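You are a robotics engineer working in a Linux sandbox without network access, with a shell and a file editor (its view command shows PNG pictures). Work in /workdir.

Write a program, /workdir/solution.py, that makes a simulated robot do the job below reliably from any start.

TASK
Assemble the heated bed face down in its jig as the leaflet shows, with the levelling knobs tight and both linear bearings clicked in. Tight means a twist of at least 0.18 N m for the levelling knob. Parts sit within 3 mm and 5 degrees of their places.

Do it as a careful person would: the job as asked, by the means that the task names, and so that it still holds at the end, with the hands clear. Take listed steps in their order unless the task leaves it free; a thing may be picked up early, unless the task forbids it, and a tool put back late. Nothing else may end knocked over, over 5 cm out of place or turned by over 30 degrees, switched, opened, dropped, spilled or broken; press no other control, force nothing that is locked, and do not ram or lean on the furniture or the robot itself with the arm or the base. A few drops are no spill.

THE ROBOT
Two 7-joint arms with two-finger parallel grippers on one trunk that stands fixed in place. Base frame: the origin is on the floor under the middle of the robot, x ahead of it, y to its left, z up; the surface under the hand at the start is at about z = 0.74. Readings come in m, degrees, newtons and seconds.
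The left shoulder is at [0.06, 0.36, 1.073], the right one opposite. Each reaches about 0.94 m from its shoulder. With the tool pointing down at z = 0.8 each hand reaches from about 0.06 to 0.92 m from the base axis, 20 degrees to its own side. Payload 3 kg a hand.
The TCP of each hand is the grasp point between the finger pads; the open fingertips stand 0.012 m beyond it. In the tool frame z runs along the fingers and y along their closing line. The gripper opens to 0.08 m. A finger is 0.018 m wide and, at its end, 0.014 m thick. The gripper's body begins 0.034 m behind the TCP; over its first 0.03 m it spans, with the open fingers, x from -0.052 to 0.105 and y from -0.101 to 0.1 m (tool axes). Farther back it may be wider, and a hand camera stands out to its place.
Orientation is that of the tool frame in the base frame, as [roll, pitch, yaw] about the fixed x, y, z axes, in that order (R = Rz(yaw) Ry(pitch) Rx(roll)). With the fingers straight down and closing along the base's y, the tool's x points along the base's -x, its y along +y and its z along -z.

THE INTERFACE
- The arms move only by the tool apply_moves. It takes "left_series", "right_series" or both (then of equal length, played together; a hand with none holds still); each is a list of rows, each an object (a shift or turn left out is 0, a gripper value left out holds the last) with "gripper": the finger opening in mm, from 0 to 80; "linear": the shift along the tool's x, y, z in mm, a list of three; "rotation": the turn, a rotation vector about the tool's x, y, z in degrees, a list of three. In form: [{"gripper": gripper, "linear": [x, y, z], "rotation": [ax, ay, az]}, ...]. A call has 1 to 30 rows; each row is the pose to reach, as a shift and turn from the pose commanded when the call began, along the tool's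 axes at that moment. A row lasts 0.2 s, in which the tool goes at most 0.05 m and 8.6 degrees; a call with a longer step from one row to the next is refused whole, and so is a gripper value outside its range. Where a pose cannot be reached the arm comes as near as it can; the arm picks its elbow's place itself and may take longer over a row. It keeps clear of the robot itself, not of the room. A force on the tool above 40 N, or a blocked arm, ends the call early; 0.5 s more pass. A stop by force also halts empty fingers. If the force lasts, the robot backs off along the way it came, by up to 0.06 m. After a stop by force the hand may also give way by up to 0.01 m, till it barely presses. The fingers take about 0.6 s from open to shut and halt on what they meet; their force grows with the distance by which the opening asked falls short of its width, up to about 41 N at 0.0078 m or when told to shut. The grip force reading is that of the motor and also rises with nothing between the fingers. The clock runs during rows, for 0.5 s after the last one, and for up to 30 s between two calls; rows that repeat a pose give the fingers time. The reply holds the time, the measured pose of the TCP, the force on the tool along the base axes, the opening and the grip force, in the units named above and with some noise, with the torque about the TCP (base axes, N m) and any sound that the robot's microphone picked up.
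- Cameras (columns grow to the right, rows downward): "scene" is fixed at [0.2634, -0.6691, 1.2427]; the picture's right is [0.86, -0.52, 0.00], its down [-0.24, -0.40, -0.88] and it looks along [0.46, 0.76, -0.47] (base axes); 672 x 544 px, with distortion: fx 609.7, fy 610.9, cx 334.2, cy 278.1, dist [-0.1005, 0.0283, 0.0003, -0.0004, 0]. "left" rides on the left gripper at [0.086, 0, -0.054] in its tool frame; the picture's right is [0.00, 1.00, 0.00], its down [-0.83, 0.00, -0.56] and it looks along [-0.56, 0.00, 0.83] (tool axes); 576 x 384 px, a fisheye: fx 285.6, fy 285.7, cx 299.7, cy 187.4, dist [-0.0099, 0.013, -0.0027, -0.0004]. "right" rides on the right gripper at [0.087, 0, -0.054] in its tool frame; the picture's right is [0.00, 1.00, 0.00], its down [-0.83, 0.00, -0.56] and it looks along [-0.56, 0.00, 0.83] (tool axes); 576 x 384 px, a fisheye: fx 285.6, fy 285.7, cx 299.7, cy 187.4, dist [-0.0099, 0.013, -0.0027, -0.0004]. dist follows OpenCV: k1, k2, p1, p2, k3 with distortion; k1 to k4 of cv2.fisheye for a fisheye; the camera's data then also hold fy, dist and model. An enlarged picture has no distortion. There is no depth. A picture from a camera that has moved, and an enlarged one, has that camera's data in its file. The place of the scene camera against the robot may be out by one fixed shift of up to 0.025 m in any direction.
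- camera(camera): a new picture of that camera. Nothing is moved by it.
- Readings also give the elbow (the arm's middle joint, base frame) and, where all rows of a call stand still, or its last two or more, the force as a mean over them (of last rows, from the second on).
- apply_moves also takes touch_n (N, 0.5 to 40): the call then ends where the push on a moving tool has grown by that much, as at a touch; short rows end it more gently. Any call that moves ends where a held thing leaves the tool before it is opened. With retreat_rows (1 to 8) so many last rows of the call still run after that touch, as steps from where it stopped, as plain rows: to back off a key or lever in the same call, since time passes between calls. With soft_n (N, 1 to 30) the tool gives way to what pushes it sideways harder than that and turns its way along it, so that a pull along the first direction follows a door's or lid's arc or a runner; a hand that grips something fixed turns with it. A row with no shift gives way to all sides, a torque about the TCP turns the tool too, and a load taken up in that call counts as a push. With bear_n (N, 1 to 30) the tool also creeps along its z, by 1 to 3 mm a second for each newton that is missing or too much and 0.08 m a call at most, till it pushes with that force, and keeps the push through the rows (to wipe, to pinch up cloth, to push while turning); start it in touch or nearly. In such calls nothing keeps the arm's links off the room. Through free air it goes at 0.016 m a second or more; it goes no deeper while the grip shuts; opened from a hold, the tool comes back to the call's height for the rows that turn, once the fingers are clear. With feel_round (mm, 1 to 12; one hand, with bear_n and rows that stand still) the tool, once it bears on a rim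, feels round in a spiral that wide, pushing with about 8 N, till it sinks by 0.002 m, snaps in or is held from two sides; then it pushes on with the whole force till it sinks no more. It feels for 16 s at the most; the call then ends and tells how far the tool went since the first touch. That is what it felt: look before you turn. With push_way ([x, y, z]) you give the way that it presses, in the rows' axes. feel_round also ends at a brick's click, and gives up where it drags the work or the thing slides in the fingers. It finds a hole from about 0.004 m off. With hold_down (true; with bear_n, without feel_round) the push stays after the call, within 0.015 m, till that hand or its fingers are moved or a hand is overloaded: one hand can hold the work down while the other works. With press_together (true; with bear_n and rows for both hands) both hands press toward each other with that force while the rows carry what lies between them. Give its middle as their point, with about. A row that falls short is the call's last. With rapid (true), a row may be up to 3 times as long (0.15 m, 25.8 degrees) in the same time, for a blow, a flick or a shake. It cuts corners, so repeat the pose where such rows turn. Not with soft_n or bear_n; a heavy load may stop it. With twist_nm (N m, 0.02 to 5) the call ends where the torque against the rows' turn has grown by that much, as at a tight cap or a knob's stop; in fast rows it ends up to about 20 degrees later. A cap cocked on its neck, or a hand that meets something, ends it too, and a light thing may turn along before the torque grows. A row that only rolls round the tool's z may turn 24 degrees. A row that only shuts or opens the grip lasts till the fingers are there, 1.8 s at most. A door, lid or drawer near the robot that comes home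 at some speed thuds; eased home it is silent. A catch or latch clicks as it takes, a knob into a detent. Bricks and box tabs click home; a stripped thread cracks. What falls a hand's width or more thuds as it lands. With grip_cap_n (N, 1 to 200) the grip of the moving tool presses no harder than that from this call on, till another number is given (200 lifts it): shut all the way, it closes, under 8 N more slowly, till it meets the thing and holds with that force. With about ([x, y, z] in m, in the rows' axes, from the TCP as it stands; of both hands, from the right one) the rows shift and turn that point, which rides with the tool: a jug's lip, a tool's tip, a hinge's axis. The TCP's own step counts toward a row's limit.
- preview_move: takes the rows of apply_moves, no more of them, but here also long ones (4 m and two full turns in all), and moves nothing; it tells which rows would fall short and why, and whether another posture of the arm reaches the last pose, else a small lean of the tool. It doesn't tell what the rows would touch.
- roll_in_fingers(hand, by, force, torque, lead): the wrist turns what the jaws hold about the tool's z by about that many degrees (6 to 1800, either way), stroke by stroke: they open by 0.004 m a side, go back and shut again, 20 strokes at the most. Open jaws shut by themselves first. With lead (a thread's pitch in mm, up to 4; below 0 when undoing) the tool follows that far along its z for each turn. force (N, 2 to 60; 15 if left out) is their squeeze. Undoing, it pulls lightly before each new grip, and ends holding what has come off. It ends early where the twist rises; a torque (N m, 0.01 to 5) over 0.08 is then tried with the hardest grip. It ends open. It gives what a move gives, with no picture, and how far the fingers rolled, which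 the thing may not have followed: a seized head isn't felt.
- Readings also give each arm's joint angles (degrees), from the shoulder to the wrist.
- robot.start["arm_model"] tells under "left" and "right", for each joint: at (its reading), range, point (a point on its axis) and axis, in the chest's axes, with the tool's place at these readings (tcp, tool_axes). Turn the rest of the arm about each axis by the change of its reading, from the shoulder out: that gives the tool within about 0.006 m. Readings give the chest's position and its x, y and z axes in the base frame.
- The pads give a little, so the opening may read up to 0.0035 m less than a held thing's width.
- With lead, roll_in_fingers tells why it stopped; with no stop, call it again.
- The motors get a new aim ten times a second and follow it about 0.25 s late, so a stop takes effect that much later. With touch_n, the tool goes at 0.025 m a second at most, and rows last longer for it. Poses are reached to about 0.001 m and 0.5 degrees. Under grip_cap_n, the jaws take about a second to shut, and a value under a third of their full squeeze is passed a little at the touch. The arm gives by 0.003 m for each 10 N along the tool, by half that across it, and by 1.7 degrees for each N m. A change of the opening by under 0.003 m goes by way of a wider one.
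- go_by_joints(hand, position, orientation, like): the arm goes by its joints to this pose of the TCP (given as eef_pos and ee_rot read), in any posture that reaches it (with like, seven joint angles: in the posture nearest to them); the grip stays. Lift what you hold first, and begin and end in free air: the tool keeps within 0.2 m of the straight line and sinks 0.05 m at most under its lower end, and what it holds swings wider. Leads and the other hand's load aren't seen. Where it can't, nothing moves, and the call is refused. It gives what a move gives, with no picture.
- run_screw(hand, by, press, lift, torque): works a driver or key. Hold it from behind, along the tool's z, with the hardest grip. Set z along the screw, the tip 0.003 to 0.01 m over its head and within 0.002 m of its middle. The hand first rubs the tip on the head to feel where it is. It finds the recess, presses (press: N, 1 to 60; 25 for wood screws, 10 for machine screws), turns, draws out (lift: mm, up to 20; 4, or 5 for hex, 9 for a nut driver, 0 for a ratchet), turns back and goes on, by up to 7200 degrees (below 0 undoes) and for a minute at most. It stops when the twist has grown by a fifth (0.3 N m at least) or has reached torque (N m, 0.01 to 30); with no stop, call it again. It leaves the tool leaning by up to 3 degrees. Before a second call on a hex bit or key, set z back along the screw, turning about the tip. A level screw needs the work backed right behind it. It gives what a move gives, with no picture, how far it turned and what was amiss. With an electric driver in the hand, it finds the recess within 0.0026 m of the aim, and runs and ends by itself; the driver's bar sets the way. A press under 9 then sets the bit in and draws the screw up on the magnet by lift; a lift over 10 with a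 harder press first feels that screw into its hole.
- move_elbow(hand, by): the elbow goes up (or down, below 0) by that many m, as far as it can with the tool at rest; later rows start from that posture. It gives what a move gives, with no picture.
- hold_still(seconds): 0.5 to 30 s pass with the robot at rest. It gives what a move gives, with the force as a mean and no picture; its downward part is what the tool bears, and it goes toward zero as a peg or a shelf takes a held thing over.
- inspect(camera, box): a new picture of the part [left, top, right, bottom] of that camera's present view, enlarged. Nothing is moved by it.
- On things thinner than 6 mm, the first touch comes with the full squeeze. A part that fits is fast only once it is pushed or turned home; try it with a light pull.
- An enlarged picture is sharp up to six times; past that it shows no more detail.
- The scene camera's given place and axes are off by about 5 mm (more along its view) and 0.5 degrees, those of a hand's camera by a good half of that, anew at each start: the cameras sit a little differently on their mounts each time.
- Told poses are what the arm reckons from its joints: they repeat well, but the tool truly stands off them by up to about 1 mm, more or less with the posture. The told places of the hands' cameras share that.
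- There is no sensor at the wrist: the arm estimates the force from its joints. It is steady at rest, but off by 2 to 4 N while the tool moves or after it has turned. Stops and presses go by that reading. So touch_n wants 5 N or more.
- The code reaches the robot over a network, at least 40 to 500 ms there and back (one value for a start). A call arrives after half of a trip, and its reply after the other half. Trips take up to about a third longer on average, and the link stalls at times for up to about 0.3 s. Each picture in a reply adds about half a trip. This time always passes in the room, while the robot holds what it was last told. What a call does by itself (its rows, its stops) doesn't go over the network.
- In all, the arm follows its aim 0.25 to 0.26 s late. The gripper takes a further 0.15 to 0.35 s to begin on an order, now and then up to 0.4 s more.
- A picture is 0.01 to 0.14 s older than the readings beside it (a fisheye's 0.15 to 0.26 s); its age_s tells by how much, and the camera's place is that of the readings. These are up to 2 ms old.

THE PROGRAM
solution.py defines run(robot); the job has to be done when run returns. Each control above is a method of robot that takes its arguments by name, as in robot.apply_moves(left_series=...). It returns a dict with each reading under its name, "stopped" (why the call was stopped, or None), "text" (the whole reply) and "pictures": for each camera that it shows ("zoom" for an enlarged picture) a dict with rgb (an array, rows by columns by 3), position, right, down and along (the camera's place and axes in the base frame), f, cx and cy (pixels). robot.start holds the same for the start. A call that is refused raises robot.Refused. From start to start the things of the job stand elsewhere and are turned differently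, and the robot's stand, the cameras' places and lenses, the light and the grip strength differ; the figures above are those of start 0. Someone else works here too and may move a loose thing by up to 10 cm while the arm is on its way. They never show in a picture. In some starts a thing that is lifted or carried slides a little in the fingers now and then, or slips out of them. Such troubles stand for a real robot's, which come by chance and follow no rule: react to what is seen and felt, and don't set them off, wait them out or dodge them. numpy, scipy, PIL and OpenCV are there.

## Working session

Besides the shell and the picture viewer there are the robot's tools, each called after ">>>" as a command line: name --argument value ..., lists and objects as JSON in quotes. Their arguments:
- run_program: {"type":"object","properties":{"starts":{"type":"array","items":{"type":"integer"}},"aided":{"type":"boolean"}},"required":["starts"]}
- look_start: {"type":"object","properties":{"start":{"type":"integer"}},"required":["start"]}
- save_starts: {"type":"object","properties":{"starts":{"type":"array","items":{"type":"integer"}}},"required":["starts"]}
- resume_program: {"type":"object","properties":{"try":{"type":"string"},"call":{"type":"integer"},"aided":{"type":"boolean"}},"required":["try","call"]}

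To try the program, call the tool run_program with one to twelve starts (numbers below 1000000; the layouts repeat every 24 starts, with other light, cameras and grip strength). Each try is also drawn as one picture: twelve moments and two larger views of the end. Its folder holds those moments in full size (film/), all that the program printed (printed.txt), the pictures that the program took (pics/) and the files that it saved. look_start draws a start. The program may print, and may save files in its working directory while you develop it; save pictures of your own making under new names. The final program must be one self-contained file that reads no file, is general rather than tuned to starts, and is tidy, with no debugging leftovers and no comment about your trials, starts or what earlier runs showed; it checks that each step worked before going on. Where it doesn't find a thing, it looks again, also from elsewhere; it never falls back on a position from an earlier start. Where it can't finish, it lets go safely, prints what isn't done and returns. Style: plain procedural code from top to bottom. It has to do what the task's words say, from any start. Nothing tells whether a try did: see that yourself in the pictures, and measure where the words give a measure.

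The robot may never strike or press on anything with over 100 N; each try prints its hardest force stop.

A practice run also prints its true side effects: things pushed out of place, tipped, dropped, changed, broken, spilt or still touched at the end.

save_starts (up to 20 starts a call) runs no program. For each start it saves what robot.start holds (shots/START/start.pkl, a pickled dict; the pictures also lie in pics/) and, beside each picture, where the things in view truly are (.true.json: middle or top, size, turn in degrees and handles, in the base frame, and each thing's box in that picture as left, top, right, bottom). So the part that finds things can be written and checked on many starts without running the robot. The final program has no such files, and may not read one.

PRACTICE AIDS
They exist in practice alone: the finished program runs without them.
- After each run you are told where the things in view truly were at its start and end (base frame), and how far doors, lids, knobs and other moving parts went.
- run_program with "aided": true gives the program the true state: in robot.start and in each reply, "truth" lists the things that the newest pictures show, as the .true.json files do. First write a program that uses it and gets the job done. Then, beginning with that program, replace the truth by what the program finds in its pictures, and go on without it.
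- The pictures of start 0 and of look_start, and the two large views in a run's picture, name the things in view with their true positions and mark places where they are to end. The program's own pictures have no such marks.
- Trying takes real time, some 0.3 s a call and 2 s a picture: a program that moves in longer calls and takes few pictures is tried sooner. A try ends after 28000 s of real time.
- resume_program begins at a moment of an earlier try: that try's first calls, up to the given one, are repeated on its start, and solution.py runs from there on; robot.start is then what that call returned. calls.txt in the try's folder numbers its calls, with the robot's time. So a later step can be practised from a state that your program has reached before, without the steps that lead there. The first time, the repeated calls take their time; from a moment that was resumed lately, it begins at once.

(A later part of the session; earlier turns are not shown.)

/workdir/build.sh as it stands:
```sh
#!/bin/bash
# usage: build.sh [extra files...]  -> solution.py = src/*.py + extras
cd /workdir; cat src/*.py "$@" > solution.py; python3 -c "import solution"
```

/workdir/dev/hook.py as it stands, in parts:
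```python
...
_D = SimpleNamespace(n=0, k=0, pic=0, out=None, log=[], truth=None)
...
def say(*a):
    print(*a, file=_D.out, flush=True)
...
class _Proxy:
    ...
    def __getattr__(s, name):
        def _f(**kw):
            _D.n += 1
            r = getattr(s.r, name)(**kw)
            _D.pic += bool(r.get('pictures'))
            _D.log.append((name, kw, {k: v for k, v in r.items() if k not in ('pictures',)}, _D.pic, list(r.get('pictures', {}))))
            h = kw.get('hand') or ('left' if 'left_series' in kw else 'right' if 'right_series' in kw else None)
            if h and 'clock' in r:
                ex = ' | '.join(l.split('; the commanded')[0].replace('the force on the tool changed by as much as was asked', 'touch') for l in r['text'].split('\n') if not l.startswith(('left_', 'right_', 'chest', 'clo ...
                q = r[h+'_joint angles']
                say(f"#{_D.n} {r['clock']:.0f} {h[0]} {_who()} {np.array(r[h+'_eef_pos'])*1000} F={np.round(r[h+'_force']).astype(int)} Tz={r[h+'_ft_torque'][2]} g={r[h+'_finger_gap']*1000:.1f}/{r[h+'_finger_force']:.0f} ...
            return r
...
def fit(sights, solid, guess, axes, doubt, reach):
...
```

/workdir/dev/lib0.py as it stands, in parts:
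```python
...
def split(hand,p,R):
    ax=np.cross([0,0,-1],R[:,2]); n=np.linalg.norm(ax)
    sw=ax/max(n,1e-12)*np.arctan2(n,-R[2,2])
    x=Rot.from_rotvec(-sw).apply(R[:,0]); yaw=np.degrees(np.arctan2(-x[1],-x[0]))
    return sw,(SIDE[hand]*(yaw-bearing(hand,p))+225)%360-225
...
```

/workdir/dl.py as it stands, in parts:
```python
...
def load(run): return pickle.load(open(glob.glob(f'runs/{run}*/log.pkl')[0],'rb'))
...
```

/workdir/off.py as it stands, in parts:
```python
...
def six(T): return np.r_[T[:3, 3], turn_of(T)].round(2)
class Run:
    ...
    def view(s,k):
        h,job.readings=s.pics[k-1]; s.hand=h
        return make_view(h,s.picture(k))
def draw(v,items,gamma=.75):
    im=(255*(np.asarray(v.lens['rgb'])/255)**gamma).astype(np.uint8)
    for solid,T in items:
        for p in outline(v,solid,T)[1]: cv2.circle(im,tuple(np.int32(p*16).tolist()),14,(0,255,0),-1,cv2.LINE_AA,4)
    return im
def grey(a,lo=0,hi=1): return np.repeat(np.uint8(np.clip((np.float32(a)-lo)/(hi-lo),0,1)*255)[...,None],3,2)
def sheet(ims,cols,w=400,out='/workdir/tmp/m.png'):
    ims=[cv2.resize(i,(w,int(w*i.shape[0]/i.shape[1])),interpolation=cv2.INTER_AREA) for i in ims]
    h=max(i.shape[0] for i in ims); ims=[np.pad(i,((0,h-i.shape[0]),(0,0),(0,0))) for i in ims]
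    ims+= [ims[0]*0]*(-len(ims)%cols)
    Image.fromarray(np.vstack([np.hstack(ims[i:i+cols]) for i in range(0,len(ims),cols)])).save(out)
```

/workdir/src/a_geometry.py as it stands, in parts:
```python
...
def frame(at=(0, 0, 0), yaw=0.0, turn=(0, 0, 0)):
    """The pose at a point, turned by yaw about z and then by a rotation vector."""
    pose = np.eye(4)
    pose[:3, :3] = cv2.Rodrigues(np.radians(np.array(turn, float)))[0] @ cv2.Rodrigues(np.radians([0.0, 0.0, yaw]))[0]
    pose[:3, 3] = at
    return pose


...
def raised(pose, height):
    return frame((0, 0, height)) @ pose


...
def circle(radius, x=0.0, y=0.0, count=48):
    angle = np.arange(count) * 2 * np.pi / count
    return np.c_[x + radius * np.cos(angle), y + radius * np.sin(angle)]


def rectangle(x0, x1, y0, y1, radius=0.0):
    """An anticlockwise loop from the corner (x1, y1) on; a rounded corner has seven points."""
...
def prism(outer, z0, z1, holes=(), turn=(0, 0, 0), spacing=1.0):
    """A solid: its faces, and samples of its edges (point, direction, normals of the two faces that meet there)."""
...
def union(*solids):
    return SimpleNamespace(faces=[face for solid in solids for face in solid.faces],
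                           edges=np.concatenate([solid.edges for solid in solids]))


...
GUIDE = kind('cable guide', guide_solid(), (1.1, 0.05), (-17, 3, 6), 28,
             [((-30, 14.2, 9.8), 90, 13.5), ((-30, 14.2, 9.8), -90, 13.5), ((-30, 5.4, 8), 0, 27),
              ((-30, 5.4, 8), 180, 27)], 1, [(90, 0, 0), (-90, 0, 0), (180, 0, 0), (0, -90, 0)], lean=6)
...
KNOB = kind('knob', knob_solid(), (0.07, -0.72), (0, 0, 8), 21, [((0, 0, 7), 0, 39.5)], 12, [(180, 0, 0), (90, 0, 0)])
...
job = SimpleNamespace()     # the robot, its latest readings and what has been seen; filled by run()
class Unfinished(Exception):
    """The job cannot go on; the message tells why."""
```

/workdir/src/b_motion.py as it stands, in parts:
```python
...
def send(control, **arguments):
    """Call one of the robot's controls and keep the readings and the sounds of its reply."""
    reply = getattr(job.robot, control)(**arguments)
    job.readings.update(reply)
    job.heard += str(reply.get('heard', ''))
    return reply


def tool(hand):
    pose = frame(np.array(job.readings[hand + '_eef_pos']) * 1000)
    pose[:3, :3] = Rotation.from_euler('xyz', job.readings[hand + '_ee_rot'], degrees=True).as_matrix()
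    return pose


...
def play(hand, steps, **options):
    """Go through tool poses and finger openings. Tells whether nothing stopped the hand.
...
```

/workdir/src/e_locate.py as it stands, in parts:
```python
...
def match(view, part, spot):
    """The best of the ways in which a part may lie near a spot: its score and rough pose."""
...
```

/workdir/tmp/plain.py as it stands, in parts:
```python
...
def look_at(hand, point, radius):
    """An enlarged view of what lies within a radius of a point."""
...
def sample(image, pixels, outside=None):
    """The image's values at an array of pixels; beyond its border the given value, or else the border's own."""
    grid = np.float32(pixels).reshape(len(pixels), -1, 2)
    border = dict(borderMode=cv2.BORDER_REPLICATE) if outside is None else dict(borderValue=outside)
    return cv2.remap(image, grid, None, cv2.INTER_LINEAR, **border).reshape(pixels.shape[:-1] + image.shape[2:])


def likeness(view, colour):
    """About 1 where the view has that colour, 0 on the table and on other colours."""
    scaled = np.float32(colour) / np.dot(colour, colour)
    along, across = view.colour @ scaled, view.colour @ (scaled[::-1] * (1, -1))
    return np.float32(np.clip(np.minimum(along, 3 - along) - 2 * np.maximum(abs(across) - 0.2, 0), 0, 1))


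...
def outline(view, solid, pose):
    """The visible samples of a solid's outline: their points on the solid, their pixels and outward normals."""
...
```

```bash
cd /workdir && cp -r src src_v016
cat > an.py <<'E'
import sys,glob,re
for d in sorted(glob.glob(f'/workdir/runs/{sys.argv[1]}*'),key=lambda d:int(d.split('start')[1])):
    L=open(d+'/trace.txt').read().split('\n'); out=[]; t=0; cur=''
    for l in L:
        if l.startswith('== '): out.append(cur); m=re.match(r'== call (\d+) \((\w\w)',l); cur=f'{m[2]}{m[1]}:'
        elif l.startswith('#'):
            if 'stir<' in l: cur+='~'
            if 'out of reach' in l: cur+='R'
            elif '!!' in l and not re.search('touch|torque grew|snap',l): cur+='!'
            if 'thud' in l: cur+='T'
            if 'pop' in l or 'crack' in l: cur+='POP'
        elif '> best_spot' in l: cur+='S' if l.endswith('None') else '.'
        elif '> plan_grip' in l and l.endswith('None'): cur+='G'
        elif '> pick' in l: cur+='p' if l.endswith('True') else 'P'
        elif '> set_down' in l: cur+='d'
        elif '> sink' in l and l.endswith('False'): cur+='K'
        elif '> click_in' in l and l.endswith('False'): cur+='C'
        elif '> insert' in l: cur+='i' if l.endswith('True') else 'I'
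        elif '> twist' in l:
            v=float(l.split('-> ')[1]); t+=1
            if t%2==0: cur+=f'({round(100*(last-v))})'
            last=v
        elif '> tighten' in l and l.endswith('False'): cur+='N'
        elif '> mend' in l: cur+='M'
        elif '> measure_fitted' in l and l.endswith('None'): cur+='F'
    print(d.split('start')[1],'|',re.sub(r'(.)\1{5,}',lambda m:f'{m[1]}x{len(m[0])}',' '.join(out[1:]+[cur]))[:900])
E
python3 an.py 016; grep -h '!!' runs/016*/trace.txt | sed 's/.*!! //; s/[0-9.]\+/N/g' | sort | uniq -c | cut -c1-260; du -sh runs; df -h . | tail -1
```

```text
1 | ca22:.pd.piiM sh87:.p!!!!d!.!x8p!!!!i!!!! sp133:!.!x8p!!!!d!.!x8p!!!!i!!!! sp179:!.!x8p!!!!d!.!x8p!!~!!i!!!! sp227:!.!x8p!!!!d!.!x8p!!!i!!!! ca273:!.!x7p!!!!i!!!! kn301:!.!x7p!!!!i!x12(-2)!x15(1)!!!(-11)!!!(19)!!!(33)!!!! kn385:!.!x7p!!!!i!x26(-4)!!!(15)!!!(26)!!!! kn456:!.!x8p!!!!d!.!x8p!!!!i!x26(-2)!!!(-8)!!!(27)!!!! kn548:!.!x7p!!!!i!x14(1)!x13(-6)!!!(3)!!!(14)!!!(44)!!!! be632:!.!x7p!!i!!!! be656:!.!x8p!!!!d!.!x8p!!i!!!!!
2 | ca22:.pd.p~i sh68:.pi sp93:.p~i sp120:.pd.pi sp164:.pd.pi ca210:.pi kn238:.pd.p!!!!d!.!x7p!!!!i!x18(-2)!x9(5)!!!!(14)!!!(24)!!!(9)!!!(6)!!!(7)!!!(33)!!!! kn386:!.!x7p!!!!i!x8(7)!x19(0)!!!(18)!!!(15)!!!(31)!!!! kn471:!!.!x7p!!~!!i!x16(-1)!x11(-2)!!!(19)!!!(25)!!!! kn555:!.!x8p!!!!d!.!x8p!!!i!x26(0)!!!(17)!!!(11)!!!(18)!!!(-5)!!!(-12)!!!(0)!!!(11)!!!(13)!!!(20)N!x13(2)!!!(-10)!!!(21)!!!(19)!!!(16)!!!(-9)!!!(14)!!!(23)!!!(-2)!!!(18)!!!(25)!!!M! be807:!.!x7p!!i!!!! be831:!.!x8p!!!!d!.!x8p!!i!!!!!
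4 | ca22:.pd.piiM sh87:.pd.p~i sp133:.pi sp158:.pd.pi sp204:.p!!!!d!.!x8p!!!i!!!! ca250:!.!x7p!!!!i!!!! kn278:!.!x7p!!!!i!!!!(-2)!!!!!(-6)!x7(-4)!!!!!(15)!!!(7)!x9(-5)!!!(-18)!!!!(6)!!!(6)!!!(21)!!!(17)!!!(8)!!!(19)!!!(8)N!x13(-2)!!!(18)!!!(11)!!!(13)!!!(15)!!!(-2)!!!(17)!!!(22)!!!(14)!!!(13)!!!(-2)!!!(13)!!!(-7)!!!(31)!!!M! kn558:!.!x7p!!!!i!x6(1)!x9(-5)!!!!!(-8)!x9(-5)!!!!(5)!!!(28)!!!! kn649:!.!x8p!!!!d!.!x8p!!!~!!!i!!!!(-7)!!!(-3)!!!(-12)!!!!!(-1)!x7(-3)!!!(-6)!x6(-2)!x7(-1)!!!(6)!!!(-2)!!!(3)!!!(12)!!!(27)!!!! kn815:!.!x8p!!!!d!.!x8p!!!!i!x6(-3)!!!(9)!!!(-1)!x8(-2)!!!(1)!x7(8)!!!(-1)!x7(-3)!!!(22)!!!(8)!!!(-2)!!!(1)!!!(9)!!!(17)N!x13(18)!!!(16)!!!(9)!!!(12)!!!(12)!!!(43)!!!M! be1052:!.!x7p!!i!!!! be1076:!.!x7p!!i!!!!!
5 | ca22:.pd.p~i sh69:.p~i sp96:.pi sp121:.pi sp146:.PS.PS.PS.PS.pd.pi ca330:.p~~~i kn364:.pi(19)(3)(5)(-6)(8)(8)(-5)(11)(23)(43) kn488:.pi(-4)(-8)(-1)(8)(7)(-9)(-1)(28) kn594:.pi(-3)(-5)(-4)(-1)(0)(2)(12)(29) kn699:.pi(-3)(3)(-9)(-6)(-1)(-2)(-1)(-2)(0)(20)(38) be826:.pi be850:.p!d.pi
6 | ca22:.pd.pi sh69:.pi sp94:.pi sp119:.pi sp144:.pd.pi ca190:.pi kn218:.pi(4)(-8)(-3)(-4)(-4)(-7)(-3)(-3)(-7)(0)(8)(-5)(-2)(0)(3)(-4)(4)(-5)(-1)(-6)(3)N(5)(0)(-4)(3)(1)(-6)(1)(2)(1)(-3)(0)(-1)(-9)(25)M kn539:.pi(-2)(-6)(-2)(-4)(-1)(-1)(8)(-3)(-1)(0)(-2)(1)(-4)(-1)(-2)(0)(-2)(-5)(-4)(-5)(0)N(0)(3)(-2)(2)(1)(-2)(-8)(-5)(2)(-1)(1)(-6)(6)(24)(6)(-5)(-2)(-10)(-3)(15)(-3)NM(3)(25)M kn947:.pi(3)(-1)(3)(-1)(-4)(-5)(-1)(0)(-3)(2)(0)(-5)(-5)(2)(13)(-1)(-1)(-1)(-6)(6)(-5)N(-2)(-3)(-1)(4)(-3)(-5)(5)(8)(3)(-2)(0)(19)(22)(-1)(11)(9)(9)(-12)(16)(9)(9)NM(8)(10)(-2)(-14)(25)M kn1379:.pd.P.pi(-5)(-3)(-3)(-3)(-1)(-5)(-3)(-9)(-2)(-6)(0)(0)(-2)(9)(-2)(-2)(-2)(-3)(-1)(-1)(1)N(-9)(4)(0)(-7)(-4)(-4)(2)(-7)(-11)(-1)(6)(17)(-9)(14)(9)(17)(23)(10)(-14)(0)(8)NM(0)(5)(16)(12)(-5)(-7)(15)(16)(9)(10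)(22)(2)(22)(9)(10)(14)(8)(0)(7)(-1)(17)NM(-6)(23)(14)(24)M be2021:.pi be2045:.pd.pi
7 | ca22:.pd.pi sh69:.pi sp94:.P.pi sp133:.pd.pi sp177:.pd.pi ca223:.pi kn251:.pi(-8)(9)(5)(26) kn330:.pi(7)(27) kn393:.pi(-6)(28) kn456:.pd.pi(-9)(29) be540:.pi be564:.pd.pi
8 | ca22:.p!IF.p~~i sh93:.pd.pi sp139:.p~i sp166:.p!IF
9 | ca22:.p~~~Ki sh58:.p~i sp85:.pi sp110:.pd.pi sp156:.pd.p!IF.pd.pi ca260:.pi kn288:.pi(5)(5)(-12)(28) kn362:.pi(3)(-12)(-12)(-11)(11)(10)(17)(-16)(14)(36) kn484:.pi(7)(-25)(-12)(2)(13)(-5)(7)(-18)(19)(23)(-10)(-2)(-12)(15)(15)N(15)(-20)(2)(-14)(11)(13)(4)(36)M kn722:.p!!!!d!.!x7p!!!!i!!!!(-8)!x15(7)!!!(-13)!x11(16)!!!(5)!!!(2)!!!(11)!!!(13)!!!(1)!!!(31)!!!! be867:!.!.!x8p!!!!d!.!x8p!!i!!!! be915:!.!x7p!!i!!!!!
10 | ca22:.pd.p~i sh70:.pi sp95:.pi sp120:.pd.p~i sp168:.pd.pi ca214:.pi kn242:.pi(1)(-7)(-7)(-3)(4)(-16)(0)(-14)(1)(0)(1)(-8)(-5)(1)(-2)(-9)(-8)(5)(-6)(4)N(20)(15)(16)(8)(-4)(35)M kn494:.pi(10)(-20)(-3)(10)(3)(-13)(-5)(-5)(-5)(-5)(1)(17)(-7)(3)(-5)(-1)(-3)(-2)(0)(1)N(-16)(3)(0)(24)(8)(16)(-4)(18)(46)M kn769:.pi(-5)(-2)(9)(-5)(-2)(0)(6)(-2)(1)(-4)(-23)(-9)(2)(-11)(-7)(11)(-6)(2)(15)(16)N(3)(35)M kn990:.pi(-3)(9)(13)(-5)(1)(1)(-6)(-9)(16)(-9)(13)(7)(7)(4)(-3)(-6)(14)(-8)(-26)(1)(8)N(22)(11)(-15)(22)(31)M be1240:.pi be1264:.pi
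11 | ca22:.pd.pi sh68:.pd.pi sp114:.pi sp139:.pd.p~i sp187:.pd.pi ca233:.pi kn261:.pi(-3)(19)(26) kn332:.pi(13)(7)(30) kn403:.pi(5)(5)(28) kn474:.pi(0)(13)(22)(42) be553:.pi be577:.pi
27 | ca22:.p~i sh51:.P.pi sp83:.pi sp108:.p!IF.pd.pi sp191:.pi ca216:.pi kn244:.pi(-5)(-5)(-2)(0)(10)(15)(4)(15)(-4)(20)(-6)(-11)(8)(15)(23)(23)(13)(27) kn473:.pi(8)(-5)(-4)(-10)(7)(-6)(25) kn615:.pd.pIdF
     10 heard: snap
      5 heard: snap | stops so far: N, the hardest at N N
      3 heard: snap | stops so far: N, the hardest at N N | stopped in row N (left hand): touch
      4 stopped in row N (left hand): the held thing left the tool
    397 stopped in row N (left hand): the torque grew by the amount asked
     41 stopped in row N (left hand): touch
      1 stopped in row N (right hand): the held thing left the tool
     23 stopped in row N (right hand): touch
   1274 stops so far: N, the hardest at N N
      2 stops so far: N, the hardest at N N | stopped in row N (left hand): the force on the tool passed its limit at N N (the readings are from after the stop)
    122 stops so far: N, the hardest at N N | stopped in row N (left hand): the torque grew by the amount asked
      7 stops so far: N, the hardest at N N | stopped in row N (left hand): touch
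      2 stops so far: N, the hardest at N N | stopped in row N (right hand): the force on the tool passed its limit at N N (the readings are from after the stop)
     10 stops so far: N, the hardest at N N | stopped in row N (right hand): touch
2.8G	runs
/dev/vda        252G  4.2G   77G   6% /
```

```bash
cd /workdir && sed -i "s/if not l.startswith(('left_', 'right_', 'chest', 'clock',/if not l.startswith(('stops so far', 'left_', 'right_', 'chest', 'clock',/" dev/hook.py && sed -i -E 's/ \| stops so far: [0-9]+, the hardest at [0-9.]+ N//; s/stops so far: [0-9]+, the hardest at [0-9.]+ N( \| )?//; s/!! $//' runs/016*/trace.txt && cat > tmp/k1.py <<'E'
import pickle,sys,numpy as np
from scipy.spatial.transform import Rotation as R
d=pickle.load(open(f'/workdir/runs/{sys.argv[1]}/calls.pkl','rb'))['log']
o=int(sys.argv[4]) if len(sys.argv)>4 else 0
for n in range(int(sys.argv[2]),int(sys.argv[3])):
    name,kw,r,_,_=d[n-1-o]
    if 'clock' not in r: continue
    if name=='hold_still': print(f" h{r['left_ft_torque'][2]}",end=''); continue
    rows=kw['left_series']
    print(f"\n{n} {rows[-1]['rotation'][2]:.0f} yaw{-r['left_ee_rot'][2]:.0f} z{r['left_eef_pos'][2]*1000:.1f} g{r['left_finger_gap']*1000:.1f}/{r['left_finger_force']:.0f} F{np.round(r['left_force']).astype(int).tolist()} T{r['left_ft_torque'][2]} {r['stopped'][11:17] if r['stopped'] else ''}".replace(', ',','),end='')
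E
python3 tmp/k1.py 016_start9 590 628; echo; python3 tmp/k1.py 016_start6 1985 2018; python3 - <<'E'
import pickle,numpy as np
print()
for s in (1,2,4,5,6,7,9,10,11,27):
    d=pickle.load(open(f'/workdir/runs/016_start{s}/calls.pkl','rb'))['log']
    h=np.array([r['left_ft_torque'][2] for n,k,r,_,_ in d if n=='hold_still']).reshape(-1,4)
    print(s,'grip',max(r.get('left_finger_force',0) for n,k,r,_,_ in d[:200]),'noise',np.std(h[:,2]-h[:,3]).round(3),'open sd',np.std(h[:,2]).round(3),np.mean(h[:,2]).round(2),'shut max',h[:,0].max())
E
```

```text
 h0.03
591 -150 yaw146 z777.2 g39.1/31 F[-1,1,0] T0.06 
592 -175 yaw180 z777.2 g39.1/31 F[0,-1,0] T0.13 row 3 
593 20 yaw-160 z777.2 g39.1/31 F[-1,-2,-1] T0.22  h0.23 h0.25
596 -0 yaw-160 z777.2 g49.0/0 F[-1,-2,-1] T0.05  h0.02 h-0.01
599 -30 yaw170 z777.1 g38.8/31 F[-1,-1,0] T0.24 
600 161 yaw-174 z777.1 g38.8/31 F[0,-2,0] T-0.59 row 3 
601 20 yaw-156 z777.3 g38.8/31 F[0,-1,0] T0.62  h-0.07 h0.05
604 0 yaw-155 z777.2 g48.6/0 F[1,0,0] T0.08  h0.08 h0.1
607 -60 yaw145 z777.1 g39.1/31 F[0,1,0] T-0.01 
608 -175 yaw157 z777.1 g38.8/30 F[-3,0,0] T-0.52 row 3 
609 20 yaw176 z777.1 g38.8/29 F[-2,1,1] T0.14  h-0.17 h-0.18
612 -0 yaw177 z777.1 g48.6/0 F[-1,1,0] T-0.2  h-0.15 h-0.16
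615 -30 yaw146 z777.1 g39.1/31 F[-3,0,0] T-0.28 
616 -176 yaw149 z777.0 g38.8/30 F[-2,1,3] T0.01 row 2 
617 20 yaw167 z777.0 g38.8/30 F[-3,3,1] T0.45  h0.17 h0.17
620 0 yaw168 z777.0 g48.6/0 F[-1,0,1] T0.24  h0.28 h0.29
623 0 yaw168 z777.0 g38.8/32 F[-1,0,1] T-0.01 
624 162 yaw169 z777.0 g38.8/31 F[0,-2,0] T-0.26 row 2 
625 20 yaw-172 z777.0 g39.1/31 F[1,0,0] T0.18  h0.19 h-0.1

1985 -90 yaw-180 z777.1 g38.7/20 F[0,1,4] T-0.6 
1986 180 yaw-178 z777.2 g38.9/20 F[0,0,-1] T0.34 row 2 
1987 20 yaw-158 z777.1 g38.9/20 F[1,0,-1] T0.13  h0.16 h0.02
1990 0 yaw-157 z777.0 g48.8/0 F[1,0,-2] T0.14  h0.16 h0.15
1993 0 yaw-157 z777.0 g38.7/20 F[2,0,-1] T0.02 
1994 158 yaw-152 z776.9 g38.7/20 F[0,-1,0] T0.15 row 2 
1995 20 yaw-133 z777.4 g38.7/20 F[0,-3,0] T0.37  h0.34 h0.28
1998 0 yaw-132 z777.4 g48.8/0 F[-1,-1,0] T0.07  h0.07 h0.08
2001 -30 yaw-163 z777.3 g39.2/20 F[0,0,0] T-0.15 
2002 162 yaw-148 z777.0 g39.0/20 F[-1,-1,0] T0.06 row 3 
2003 20 yaw-128 z777.6 g39.0/20 F[-2,-2,1] T0.38  h0.25 h0.16
2006 0 yaw-128 z777.9 g49.0/0 F[0,-1,0] T0.06  h0.06 h0.09
2009 -30 yaw-158 z778.4 g39.0/20 F[1,0,1] T0.19 
2010 158 yaw-153 z778.1 g38.7/20 F[-2,1,-1] T0.23 row 2 
2011 20 yaw-133 z778.2 g38.7/19 F[-1,-2,-1] T0.41  h0.36 h0.33
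2014 0 yaw-132 z778.2 g48.8/0 F[-1,0,0] T0.1  h0.11 h0.09
2017 0 yaw-132 z778.2 g53.8/0 F[-1,0,-1] T0.1 
1 grip 26.4 noise 0.017 open sd 0.2 -0.22 shut max 0.27
2 grip 21.6 noise 0.01 open sd 0.108 -0.02 shut max 0.48
4 grip 31.5 noise 0.015 open sd 0.12 0.11 shut max 0.54
5 grip 39.4 noise 0.016 open sd 0.104 0.1 shut max 0.61
6 grip 20.6 noise 0.015 open sd 0.12 0.27 shut max 0.58
7 grip 34.7 noise 0.033 open sd 0.105 -0.15 shut max 0.22
9 grip 31.6 noise 0.042 open sd 0.153 0.04 shut max 0.36
10 grip 31.6 noise 0.041 open sd 0.119 0.18 shut max 0.81
11 grip 44.7 noise 0.013 open sd 0.074 -0.11 shut max 0.37
27 grip 21.5 noise 0.019 open sd 0.112 -0.1 shut max 0.48
```

```bash
cd /workdir && python3 - <<'E'
import pickle
d=pickle.load(open('/workdir/runs/016_start6/calls.pkl','rb'))['log']
for n in (1993,1994,1995,1996,2020,2021):
    name,kw,r,_,_=d[n-1]
    print(n,name,'truth' in r,[(t['yaw'],t['centre']) for t in r.get('truth',{}).get('things',[]) if 'knob' in t['name']] if isinstance(r.get('truth'),dict) else str(r.get('truth'))[:300])
E
cat > dev/e7.py <<'E'

def _yaw(hand, seat):
    look_at(hand, seat[:3, 3], 30)
    t = _D.log[-1][2]['truth']; t = t['things'] if isinstance(t, dict) else t
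    t = [x for x in t if 'knob' in x['name'] and norm(np.array(x['centre'][:2]) * 1000 - seat[:2, 3]) < 9]
    return t[0]['yaw'] if t else np.nan
def tighten(hand, seat, height):
    def rolled(start, end, rate, height, drop=0.0):
        shares = np.linspace(0, 1, int(abs(end - start) / rate - 0.01) + 2)[1:]
        return [raised(axis, height - s * drop) @ frame(yaw=start + s * (end - start)) for s in shares]
    axis = seat @ KNOB.hold
    axis[:2, 3] = tool(hand)[:2, 3]
    T = lambda: job.readings[hand + '_ft_torque'][2]
    st = SimpleNamespace(y=_yaw(hand, seat), tot=0, angle=0)
    def turned():
        y = _yaw(hand, seat); st.tot += (st.y - y + 90) % 360 - 90; st.y = y
        return st.tot
    def regrip(a):
        b = rolled(st.angle, a, 22.5, height); play(hand, [49, *b, b[-1], 0]); st.angle = a
    def go(a, rate):
        play(hand, rolled(st.angle, a, rate, height - 1, (a - st.angle) / 450)); st.angle = a
    for k in range(14):
        regrip(-90); go(90, 15); height = max(0, height - .4)
        say(f'X stroke {turned()} T{T()}')
        if st.tot > 1850: break
    for k in range(3):
        regrip(-90); line = ''
        for j in range(18):
            go(st.angle + 10, 5); a = T()
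            line += f' {turned():.0f}:{a*100:.0f}'
            if j % 3 == 2:
                line += ',' + ','.join(f"{send('hold_still', seconds=0.5)[hand + '_ft_torque'][2]*100:.0f}" for _ in range(3))
                play(hand, [49]); line += f' [{T()*100:.0f}]'; play(hand, [0])
        height = max(0, height - .4)
        say('X', line)
    for rate in (15, 15, 6, 24):
        regrip(-90); a = turned(); go(90, rate); b = T(); play(hand, [49])
        say(f'X slip {rate} {a} {turned()} T{b} {T()}')
    regrip(-60)
    r = send('roll_in_fingers', hand=hand, by=90, force=60, torque=0.25, lead=0.8)
    say('X roll', r['stopped'], turned(), r['text'][-300:])
    raise Unfinished('dev')
E
./build.sh dev/hook.py dev/e7.py;  echo 016_start6/state218.pkl > tmp/resume.txt; grep -B7 -A9 'left the tool' runs/016_start8/trace.txt | cut -c1-150 | tail -18;  grep -h -B3 -A1 'passed its limit' runs/016*/trace.txt | cut -c1-130
```

```text
1993 apply_moves True [{'name': 'cable guide', 'centre': [0.73, 0.083, 0.75], 'size': [0.046, 0.027, 0.014], 'yaw': -91.0, 'tilt': 0, 'foot_top_z': [0.743, 0.757]}, {'name': 'short silicone spacer', 'centre': [0.725, 0.07, 0.753], 'size': [0.016, 0.016, 0.015], 'yaw': -117.0, 'tilt': 0, 'foot_top_z': [0.746, 0.761]}, {'n
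1994 apply_moves True [{'name': 'cable guide', 'centre': [0.73, 0.084, 0.75], 'size': [0.046, 0.027, 0.014], 'yaw': -91.0, 'tilt': 0, 'foot_top_z': [0.743, 0.757]}, {'name': 'short silicone spacer', 'centre': [0.725, 0.07, 0.753], 'size': [0.016, 0.016, 0.015], 'yaw': -116.0, 'tilt': 0, 'foot_top_z': [0.746, 0.761]}, {'n
1995 apply_moves True [{'name': 'cable guide', 'centre': [0.73, 0.083, 0.75], 'size': [0.046, 0.027, 0.014], 'yaw': -91.0, 'tilt': 0, 'foot_top_z': [0.743, 0.757]}, {'name': 'short silicone spacer', 'centre': [0.725, 0.069, 0.753], 'size': [0.016, 0.016, 0.015], 'yaw': -117.0, 'tilt': 0, 'foot_top_z': [0.746, 0.761]}, {'
1996 hold_still True [{'name': 'cable guide', 'centre': [0.73, 0.083, 0.75], 'size': [0.046, 0.027, 0.014], 'yaw': -91.0, 'tilt': 0, 'foot_top_z': [0.743, 0.757]}, {'name': 'short silicone spacer', 'centre': [0.725, 0.069, 0.753], 'size': [0.016, 0.016, 0.015], 'yaw': -117.0, 'tilt': 0, 'foot_top_z': [0.746, 0.761]}, {'
2020 apply_moves True [{'name': 'cable guide', 'centre': [0.73, 0.083, 0.75], 'size': [0.046, 0.027, 0.014], 'yaw': -91.0, 'tilt': 0, 'foot_top_z': [0.743, 0.757]}, {'name': 'short silicone spacer', 'centre': [0.725, 0.069, 0.753], 'size': [0.016, 0.016, 0.015], 'yaw': -117.0, 'tilt': 0, 'foot_top_z': [0.746, 0.761]}, {'
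2021 inspect True [{'name': 'cable guide', 'centre': [0.73, 0.083, 0.75], 'size': [0.046, 0.027, 0.014], 'yaw': -91.0, 'tilt': 0, 'foot_top_z': [0.743, 0.757]}, {'name': 'short silicone spacer', 'centre': [0.725, 0.069, 0.753], 'size': [0.016, 0.016, 0.015], 'yaw': -117.0, 'tilt': 0, 'foot_top_z': [0.746, 0.761]}, {'
--
  fit54 pic68 refine<measure_loose at=[832.3 188.4 739.5] d=[-0.1 -0.1  0.2  0.  -0.   0. ] q=1.00
#177 321 l pick<take<bring [831.9 188.2 815.4] F=[1 0 1] Tz=0.18 g=25.6/0 q=-12,14 
#178 323 l fly<pick<take [832.1 188.7 779.8] F=[ 1  0 -1] Tz=0.02 g=25.6/0 q=-11,14 
#179 325 l creep<pick<take [832.4 188.2 757.6] F=[0 0 1] Tz=-0.08 g=25.6/0 q=-11,14 
#180 326 l pick<take<bring [832.4 188.3 757.6] F=[ 0 -1  0] Tz=-0.19 g=15.4/23 q=-11,14 
#181 328 l fly<pick<take [832.3 188.7 812.2] F=[ 0 -1  1] Tz=-0.08 g=15.4/23 q=-11,13 
  > pick(left, spacer, hand=left pose=[832.4 188.5 757.3]y-175t180 held=[-0.  0. 18.]y180t180 width=16 ready=True) -> True
#182 331 l fly<cross<travel [728.  226.8 812.4] F=[ 0 -2  0] Tz=-0.04 g=0.0/18 q=-9,-24 !! stopped in row 8 (left hand): the held thing left the tool
  > insert(left, spacer, [-0.  0. 18.]y180t180, [636.8 259.8 742.7]y-61t0) -> False
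#183 333 l let_go<bring<fit_part [728.1 226.  811.7] F=[ 1 -1  0] Tz=-0.08 g=4.0/0 q=-9,-24 
#184 335 l fly<let_go<bring [728.8 226.3 866.3] F=[-1  0 -1] Tz=-0.08 g=4.0/0 q=-9,-24 
#185 338 l let_go<bring<fit_part [728.8 226.3 866.2] F=[-1  1 -1] Tz=-0.1 g=80.0/0 q=-9,-24 
  > bring(left, spacer, [636.8 259.8 742.7]y-61t0) -> False
#186 340 l fly<cross<travel [636.5 258.7 815.3] F=[1 0 0] Tz=-0.26 g=80.0/0 q=-3,-52 
  fit55 pic69 refine<measure_fitted at=[636.8 259.8 742.7] d=[ 0.  0.  0.  0. -0.  0.] q=0.00
  > measure_fitted(left, spacer, [636.8 259.8 742.7]y-61t0) -> None
#188 342 l let_go<put_down [636.5 258.7 815.4] F=[1 0 0] Tz=-0.25 g=80.0/0 q=-3,-53 
  fit31 pic41 refine<measure_held at=[786.   -2.9 797.6] d=[-0.3 -0.1 -1.9  0.1 -0.1 -0. ] q=1.00
  > plan_set_down(right, left, short spacer, [ 1.9 -0.1 13.5]y-180t165) -> [420.   -1.8 754.9]y-90t165
#105 162 r fly<cross<travel [420.5  -1.9 810.8] F=[1 0 3] Tz=-0.19 g=15.2/26 q=40,-27 
#107 166 r creep<put_down<set_down [419.6  -2.  754.3] F=[-1  0  1] Tz=-0.08 g=15.2/26 q=27,-23 !! stopped in row 15 (right hand):
#108 168 r let_go<put_down<set_down [419.6  -2.  754.3] F=[-1  0  1] Tz=-0.12 g=19.2/0 q=26,-23 
--
  fit87 pic101 refine<measure_held at=[572.7 404.5 803.7] d=[-0.1  0.3  0.5 -0.  -0.1  0.3] q=0.91
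  > plan_set_down(left, left, knob, [ 1.9  0.3 15.1]y-168t138) -> [577.4 402.6 755.9]y135t148
#274 360 l fly<cross<travel [577.3 403.1 812. ] F=[-4  2 -1] Tz=-0.11 g=38.8/21 q=51,-65 
#276 364 l creep<put_down<set_down [577.5 402.9 754.7] F=[ 1 -1  0] Tz=-0.1 g=38.8/21 q=42,-67 !! stopped in row 15 (left hand): t
#277 365 l let_go<put_down<set_down [577.5 402.8 754.7] F=[1 0 1] Tz=-0.11 g=42.8/0 q=42,-67 
--
  fit74 pic80 refine<measure_held at=[ 766.7 -343.4  793.4] d=[ 0.4 -0.1  0.2  0.  -0.8  0. ] q=1.00
  > plan_set_down(right, left, spacer, [ 0.2 -0.1 18.2]y180t179) -> [ 440.  -179.9  757.9]y-105t179
#222 328 r fly<cross<travel [ 439.6 -180.5  812.1] F=[1 1 1] Tz=-0.19 g=15.0/31 q=41,-24 
#224 331 r creep<put_down<set_down [ 439.7 -180.5  758.1] F=[-2 -2  3] Tz=-0.01 g=15.0/31 q=26,-12 !! stopped in row 14 (right han
#225 333 r let_go<put_down<set_down [ 439.7 -180.5  758.1] F=[-2  0  0] Tz=0.0 g=20.0/0 q=26,-12 
--
  fit156 pic144 refine<measure_held at=[886.  496.4 797. ] d=[-1.2  0.3 -0.6 -0.3  1.6  0.3] q=0.84
  > plan_set_down(left, left, knob, [ 4.4  0.4 14.8]y-180t146) -> [577.4 402.6 755.9]y135t148
#739 1400 l fly<cross<travel [577.2 402.7 812.9] F=[ 1 -1  0] Tz=0.05 g=38.8/31 q=52,-72 
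#741 1405 l creep<put_down<set_down [578.2 402.6 755.3] F=[-1 -1  0] Tz=-0.08 g=38.8/31 q=44,-75 !! stopped in row 16 (left hand):
#742 1406 l let_go<put_down<set_down [577.6 402.7 755.3] F=[-1 -1 -1] Tz=0.05 g=43.9/0 q=44,-75 
```

>>> resume_program --try "016_start6" --call 218 --aided true

```text
start 6: the program ran to its end; ended at 801 s after 286 calls; force stops 0; side effects: none; picture: runs/017_start6/film.png
truly, at the start (base frame, m): cable guide middle [0.871, -0.184, 0.747], turned 22.0 degrees; short silicone spacer middle [0.414, -0.042, 0.747], turned -120.0 degrees; silicone spacer middle [0.496, 0.093, 0.749], turned 65.0 degrees; silicone spacer middle [0.68, 0.023, 0.749], turned -179.0 degrees; silicone spacer middle [0.678, -0.272, 0.749], turned -28.0 degrees; bed carriage middle [0.553, 0.401, 0.749], turned 48.0 degrees; linear bearing middle [0.671, -0.103, 0.747], turned -130.0 degrees; linear bearing middle [0.746, -0.041, 0.747], turned 115.0 degrees; levelling knob middle [0.5, 0.033, 0.747], turned -32.0 degrees; levelling knob middle [0.6, -0.108, 0.747], turned -157.0 degrees; levelling knob middle [0.605, -0.254, 0.747], turned 137.0 degrees; levelling knob middle [0.733, 0.302, 0.747], turned -143.0 degrees; heated bed middle [0.655, 0.14, 0.758], turned -90.0 degrees; pinned planet carrier middle [0.58, -0.345, 0.755], turned -70.0 degrees; ring gear housing middle [0.707, -0.418, 0.751], turned -78.0 degrees; bare stepper motor middle [0.57, -0.455, 0.771], turned -86.0 degrees
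truly, at the end (base frame, m): cable guide middle [0.731, 0.084, 0.75], turned -90.0 degrees; short silicone spacer middle [0.725, 0.07, 0.753], turned -116.0 degrees; silicone spacer middle [0.585, 0.211, 0.752], turned -147.0 degrees; silicone spacer middle [0.585, 0.07, 0.752], turned 30.0 degrees; bed carriage middle [0.656, 0.14, 0.77], turned 90.0 degrees; linear bearing middle [0.671, -0.103, 0.747], turned -130.0 degrees; linear bearing middle [0.746, -0.041, 0.747], turned 115.0 degrees; levelling knob middle [0.725, 0.07, 0.77], turned -114.0 degrees; levelling knob middle [0.6, -0.108, 0.747], turned -157.0 degrees; levelling knob middle [0.605, -0.254, 0.747], turned 137.0 degrees; levelling knob middle [0.733, 0.302, 0.747], turned -143.0 degrees; bare stepper motor middle [0.57, -0.455, 0.771], turned -86.0 degrees; pinned planet carrier middle [0.58, -0.345, 0.755], turned -70.0 degrees; ring gear housing middle [0.707, -0.418, 0.751], turned -78.0 degrees
Stopped: dev. Not done: knob, knob, knob, knob, bearing, bearing
```

```bash
cd /workdir; grep '^X' runs/017_start6/trace.txt | cut -c1-400
```

```text
X stroke 181.0 T0.3
X stroke 362.0 T0.27
X stroke 543.0 T0.29
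X stroke 723.0 T0.24
X stroke 903.0 T0.25
X stroke 1084.0 T0.35
X stroke 1264.0 T0.4
X stroke 1445.0 T0.32
X stroke 1625.0 T0.28
X stroke 1805.0 T0.18
X stroke 1985.0 T0.31
X  1995:-48 2005:-34 2015:-43,-40,-41,-40 [-36] 2025:-31 2034:-20 2045:-10,-5,-7,-11 [-7] 2055:-3 2065:-7 2075:2,-2,1,0 [1] 2085:4 2095:-3 2105:7,11,7,7 [3] 2115:11 2125:10 2134:20,18,17,20 [25] 2144:29 2155:41 2165:33,33,28,29 [28]
X  2175:-41 2185:-33 2195:-20,-24,-25,-22 [-15] 2205:-1 2215:-12 2224:-15,-12,-20,-22 [-17] 2233:19 2242:37 2249:35,19,3,20 [1] 2249:20 2249:45 2250:38,28,15,17 [21] 2250:24 2250:41 2250:42,22,28,16 [16] 2251:60 2251:50 2251:70,49,50,47 [48]
X  2252:1 2252:-18 2253:-3,-13,-16,-24 [-25] 2253:2 2253:22 2254:18,-15,5,6 [-3] 2254:10 2254:23 2254:36,16,25,3 [2] 2255:29 2255:24 2255:49,30,26,19 [13] 2255:45 2256:54 2256:45,35,38,27 [20] 2256:37 2257:51 2257:33,20,26,22 [27]
X slip 15 2256.0 2261.0 T0.37 0.19
X slip 15 2261.0 2266.0 T0.55 0.4
X slip 6 2266.0 2267.0 T0.43 0.23
X slip 24 2267.0 2272.0 T0.57 0.27
X roll the twist at the wrist rose to the torque asked for 2273.0 
```

```bash
cd /workdir
grep -h -o 'passed its limit.*' runs/016*/trace.txt | head -2; grep -h 'measure_fitted at' runs/016_start1/trace.txt runs/016_start4/trace.txt -m3 | cut -c1-130; sed -n '/== call 146/,/^#165/p' runs/016_start5/trace.txt | tail -n +7 | cut -c1-150 | head -12;  sed -n '/== call 615/,$p' runs/016_start27/trace.txt | grep -E 'fit[0-9]|plan_|match' | cut -c1-150 | head -14; sed -n '/measure_held/,/> insert/p' runs/016_start9/trace.txt | head -17 | cut -c1-120
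```

```text
passed its limit at 40 N (the readings are from after the stop)
passed its limit at 40 N (the readings are from after the stop)
  fit10 pic27 refine<measure_fitted at=[724.  -31.1 743.6] d=[ 2.1 -0.3  1.9  0.3 -0.8  0.8] q=0.83
  fit11 pic27 refine<measure_fitted at=[723.7 -31.  744. ] d=[ 2.1 -0.6 -2.7  0.2 -0.5  0.9] q=0.81
  fit12 pic27 refine<measure_fitted at=[723.3 -30.8 744.6] d=[ 1.9 -1.  -7.1  0.   0.2  1.2] q=0.80
  fit11 pic27 refine<measure_fitted at=[773.9  19.4 744.6] d=[ 1.4 -1.1  1.6  0.7 -0.   1.4] q=0.85
  fit12 pic27 refine<measure_fitted at=[773.7  19.4 744.9] d=[ 1.4 -1.3 -3.   0.7  0.2  1.5] q=0.84
  fit13 pic27 refine<measure_fitted at=[773.6  19.4 745. ] d=[ 1.4 -1.4 -7.9  0.7  0.2  1.5] q=0.85
#153 267 r fly<cross<travel [ 812.3 -144.3  835.7] F=[-2  0 -1] Tz=0.01 g=80.1/0 q=7,3 
  > match(.., spacer, [ 912. -114.  745.]) -> (0.83, [ 908.  -114.8  739.7]y20t0)
  fit54 pic60 refine<measure_loose at=[ 908.2 -114.4  739.6] d=[ 0.2  0.4 -0.1  0.  -0.  -0. ] q=1.00
  > plan_grip(right, left, spacer, [ 908.2 -114.4  739.6]y20t0) -> hand=right pose=[ 904.5 -118.2  773.5]y22t131 held=[-21.3   6.1  26.2]y180t131 widt
#156 274 r fly<cross<travel [ 886.8 -123.3  833.6] F=[-4 -4 -5] Tz=0.08 g=80.1/0 q=46,-156 
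#157 277 r fly<cross<travel [ 904.9 -117.5  831.4] F=[-5 -5 -5] Tz=0.1 g=80.1/0 q=58,-197 
  fit55 pic61 refine<measure_loose at=[ 907.5 -115.2  739.7] d=[-0.7 -0.8  0.1 -0.   0.  -0. ] q=0.98
#159 279 r pick<take<bring [ 904.9 -117.5  831.6] F=[-5 -5 -4] Tz=0.12 g=26.4/0 q=58,-197 
#160 280 r fly<pick<take [ 903.5 -118.4  795.9] F=[-5 -3 -5] Tz=-0.04 g=26.4/0 q=58,-201 
#161 283 r creep<pick<take [ 903.6 -118.9  774.4] F=[ 1 -1  0] Tz=0.1 g=26.4/0 q=60,-204 
#162 284 r pick<take<bring [ 903.5 -118.7  774.2] F=[ 0 -1  1] Tz=0.17 g=0.0/27 q=60,-204 
#163 286 r let_go<pick<take [ 903.4 -118.7  774.2] F=[ 1 -1  0] Tz=0.17 g=3.9/0 q=60,-204 
  > plan_seat(knob, [-70.  70.  24.]y0t0) -> (left, [-70.  70.  24.]y-60t0)
  fit121 pic117 measure_bed<fit_part at=[706.7 189.9 739.6] d=[ 0.4 -0.1 -0.3  0.  -0.   0. ] q=0.69
  > match(.., knob, [ 800. -166.  745.]) -> (0.77, [ 799.2 -164.4  740. ]y10t0)
  fit122 pic119 refine<measure_loose at=[ 798.8 -164.5  740. ] d=[-0.4 -0.1  0.   0.  -0.   1.1] q=0.98
  > plan_grip(right, left, knob, [ 798.8 -164.5  740. ]y11t0) -> hand=right pose=[ 798.8 -164.5  754. ]y-109t180 held=[ 0.  0. 14.]y180t180 width=39.5
  fit123 pic120 refine<measure_loose at=[ 798.8 -164.3  740. ] d=[-0.1  0.2 -0.1  0.  -0.  -0. ] q=0.99
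  fit124 pic121 refine<measure_held at=[ 798.7 -163.8  797.8] d=[-0.2 -0.3 -0.1  0.1  0.6 -0.2] q=0.99
  > plan_set_down(right, left, knob, [-0.2 -0.3 13.9]y180t179) -> [600.  -80.1 753.9]y-105t179
  > match(.., knob, [602. -80. 745.]) -> (0.54, [601.2 -80.8 740. ]y10t0)
  fit125 pic125 refine<measure_loose at=[601.2 -80.7 740. ] d=[-0.   0.1  0.   0.  -0.   4.6] q=0.99
  > plan_grip(left, left, knob, [601.2 -80.7 740. ]y15t0) -> hand=left pose=[601.2 -80.7 754. ]y105t180 held=[-0.  0. 14.]y-180t180 width=39.50 ready=
  fit126 pic126 refine<measure_loose at=[601.3 -81.4 740.1] d=[ 0.2 -0.7  0.1 -0.  -0.   0.3] q=1.00
  fit127 pic127 refine<measure_held at=[637.2 260.1 795.4] d=[-0.5  0.2  2.1 -0.1  1.8 -0.1] q=0.36
  fit128 pic127 refine<measure_held at=[636.8 261.  796.3] d=[0.2 0.3 1.2 0.6 4.6 9.6] q=0.96
  fit6 pic20 refine<measure_held at=[824.1 169.9 795.2] d=[ 0.2  0.5  0.8 -0.   0.9  0.2] q=0.98
#40 61 l fly<insert<bring [837.5 198.8 797.5] F=[ 0 -1  0] Tz=0.05 g=13.3/31 q=-12,7 
#41 63 l creep<sink<insert [838.4 199.1 787.6] F=[0 4 0] Tz=0.22 g=13.3/31 q=-12,8 
#42 65 l creep<sink<insert [839.  199.1 762.1] F=[-2  1  8] Tz=-0.28 g=13.3/31 q=-11,8 
#43 69 l stir<sink<insert [839.1 199.1 761.7] F=[3 3 4] Tz=-0.01 g=13.3/31 q=-11,8 
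#44 70 l creep<sink<insert [839.1 199.1 761.7] F=[0 1 8] Tz=-0.05 g=13.3/31 q=-11,8 
#45 74 l stir<sink<insert [839.1 199.2 761.4] F=[1 2 5] Tz=-0.22 g=13.3/31 q=-11,8 
#46 75 l creep<sink<insert [839.1 199.2 761.4] F=[1 1 7] Tz=-0.11 g=13.3/31 q=-11,8 
#47 78 l stir<sink<insert [839.6 199.2 761.5] F=[1 2 7] Tz=0.11 g=13.3/31 q=-11,8 
#48 80 l creep<sink<insert [839.5 199.2 761.5] F=[1 2 7] Tz=-0.04 g=13.3/31 q=-11,8 
  > sink(left, [837.9 198.6 759.2]y-180t173, (28.50, -2.50)) -> False
#49 82 l fly<cross<travel [837.7 198.1 811.7] F=[1 1 0] Tz=-0.04 g=13.3/31 q=-11,8 
  fit7 pic21 refine<measure_held at=[823.5 168.8 792.9] d=[ 0.5  0.1  1.5 -0.   1.2  0.2] q=0.96
#51 84 l fly<insert<bring [837.7 198.3 798.6] F=[1 0 0] Tz=0.1 g=13.3/31 q=-11,8 
#52 86 l creep<sink<insert [838.4 199.1 789.1] F=[1 1 0] Tz=-0.13 g=13.3/31 q=-11,8 
#53 88 l creep<sink<insert [838.9 199.1 761.4] F=[-1  0  6] Tz=0.03 g=13.3/31 q=-10,8 
  > sink(left, [838.  198.6 760.7]y-180t172, (28.50, -2.50)) -> True
```

```bash
cd /workdir && cat > kn.py <<'E'
"""knob angles from aided logs: total turn after first being on the thread"""
import pickle,sys,glob,numpy as np
for f in sorted(glob.glob(f'/workdir/runs/{sys.argv[1]}*/calls.pkl')):
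    d=pickle.load(open(f,'rb'))['log']; st={}
    bed=[t for n,k,r,_,_ in d for t in r['truth'] if t['name']=='heated bed'][0]['centre']
    for name,kw,r,_,_ in d:
        for t in r['truth']:
            c=np.array(t['centre'])-bed
            if 'knob' in t['name'] and abs(abs(c[:2])-.07).max()<.003 and t['centre'][2]<.777:
                s=st.setdefault(tuple(np.sign(c[:2])),[t['yaw'],0,0])
                s[1]+=(s[0]-t['yaw']+90)%360-90; s[0]=t['yaw']; s[2]=max(s[1:])
    print(f.split('/')[-2],[(int(s[1]),int(s[2]-s[1])) for s in st.values()])
E
python3 kn.py 016
cat > tmp/c2.py <<'E'
exec(open('/workdir/off.py').read())
data=[]
for s in (1,4,7,11):
    R=Run(f'016_start{s}'); seen=set()
    for l in open(R.dir+'/trace.txt'):
        if 'short spacer' in l: break
        m=re.match(r'  fit\d+ pic(\d+) refine<(\w+)',l)
        if m and m[1] not in seen:
            seen.add(m[1]); v=R.view(int(m[1])); t=[t for t in job.readings['truth'] if t['name']=='cable guide'][0]
            if t['tilt']>2: continue
            T=frame(np.array(t['centre'])*1000,t['yaw'])@frame((13.85,-5.4,-7))
            data.append([v,cv2.GaussianBlur(likeness(v,GUIDE.colour),(0,0),.7),T,T,m[2][8:]])
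def guide(p):
    x0,x1,w,th,xc,y0,y1,fl,top,wl,r=p
    plate = rectangle(x0, x1, -w, w, r)
    return union(prism(plate, 0, th-.5, [circle(4.5, x, 0, 24) for x in (0, -18)]),prism(plate, th-.5, th, [circle(2.9, x, 0, 24) for x in (0, -18)]),
                 prism(rectangle(x0, xc, y0, y1), 0, fl),prism(rectangle(x0, x0+wl, y0, y1), fl, top),prism(rectangle(xc-wl, xc, y0, y1), fl, top))
p=np.array([-36.7,9,8,3,-23.2,-8,18.8,7.6,14,3,3.2])
for it in range(3):
    S=guide(p); res={}
    for d in data:
        T,q=fit([(d[0],d[1])],S,d[2],d[2]@frame(GUIDE.middle),(1,1,.25,.3,.3,1),16); d[3]=T
        res.setdefault(d[4],[]).append([*six(inv(d[2])@T),q])
    for k in res: print(k,len(res[k]),np.mean(res[k],0))
    def score(p):
        S=guide(p); s=0
        for v,im,_,T,_ in data[::2]:
            pt,px,n=outline(v,S,T); s+=(sample(im,px-2*n)-sample(im,px+2*n)).mean()
        return s
    for j in range(len(p)):
        ds=np.array([0,-.4,-.2,.2,.4])*(1 if it<2 else .5)
        p[j]+=ds[np.argmax([score(p+d*np.eye(len(p))[j]) for d in ds])]
    print(p)
f=[d for d in data if d[4]=='fitted'][:3]
sheet([draw(d[0],[(guide(p),d[3])]) for d in f[::2]]+[grey(f[0][1])],3,430)
E
python3 tmp/c2.py
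```

```text
016_start1 [(2255, 1), (2223, 0), (2237, 0), (2224, 0)]
016_start10 [(2278, 7), (2232, 5), (2253, 0), (2239, 1)]
016_start11 [(2283, 0), (2220, 1), (2244, 0), (2245, 1)]
016_start2 [(2262, 2), (2215, 0), (2241, 0), (2246, 2)]
016_start27 [(2267, 3), (2222, 0)]
016_start4 [(2269, 2), (2209, 1), (2247, 1), (2228, 7)]
016_start5 [(2284, 0), (2218, 1), (2238, 0), (2224, 0)]
016_start6 [(2246, 1), (2204, 7), (2240, 0), (2227, 0)]
016_start7 [(2268, 3), (2205, 0), (2224, 0), (2227, 0)]
016_start8 []
016_start9 [(1817, 0), (2227, 5), (2252, 1), (2226, 0)]
loose 16 [ 0.23  0.02  0.01  0.02 -0.03  0.03  0.94]
held 9 [ 0.22 -0.01  0.02 -0.04 -0.    0.03  0.88]
fitted 6 [ 0.45 -0.3   0.07  0.02 -0.06  0.13  0.75]
[-36.9   9.2   8.    3.  -23.2  -7.8  18.8   7.8  13.8   3.2   3.2]
loose 16 [ 0.26  0.01 -0.08  0.02  0.04  0.05  0.94]
held 9 [ 0.13  0.13 -0.07 -0.04  0.03  0.26  0.86]
fitted 6 [ 0.54 -0.3   0.07  0.02 -0.07  0.14  0.81]
[-36.9   9.2   8.    3.  -23.2  -7.8  18.8   7.8  13.8   3.2   3.2]
loose 16 [ 0.26  0.01 -0.08  0.02  0.04  0.05  0.94]
held 9 [ 0.13  0.13 -0.07 -0.04  0.03  0.26  0.86]
fitted 6 [ 0.54 -0.3   0.07  0.02 -0.07  0.14  0.81]
[-36.9   9.1   8.    3.1 -23.1  -7.9  18.7   7.8  13.8   3.2   3.1]
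```

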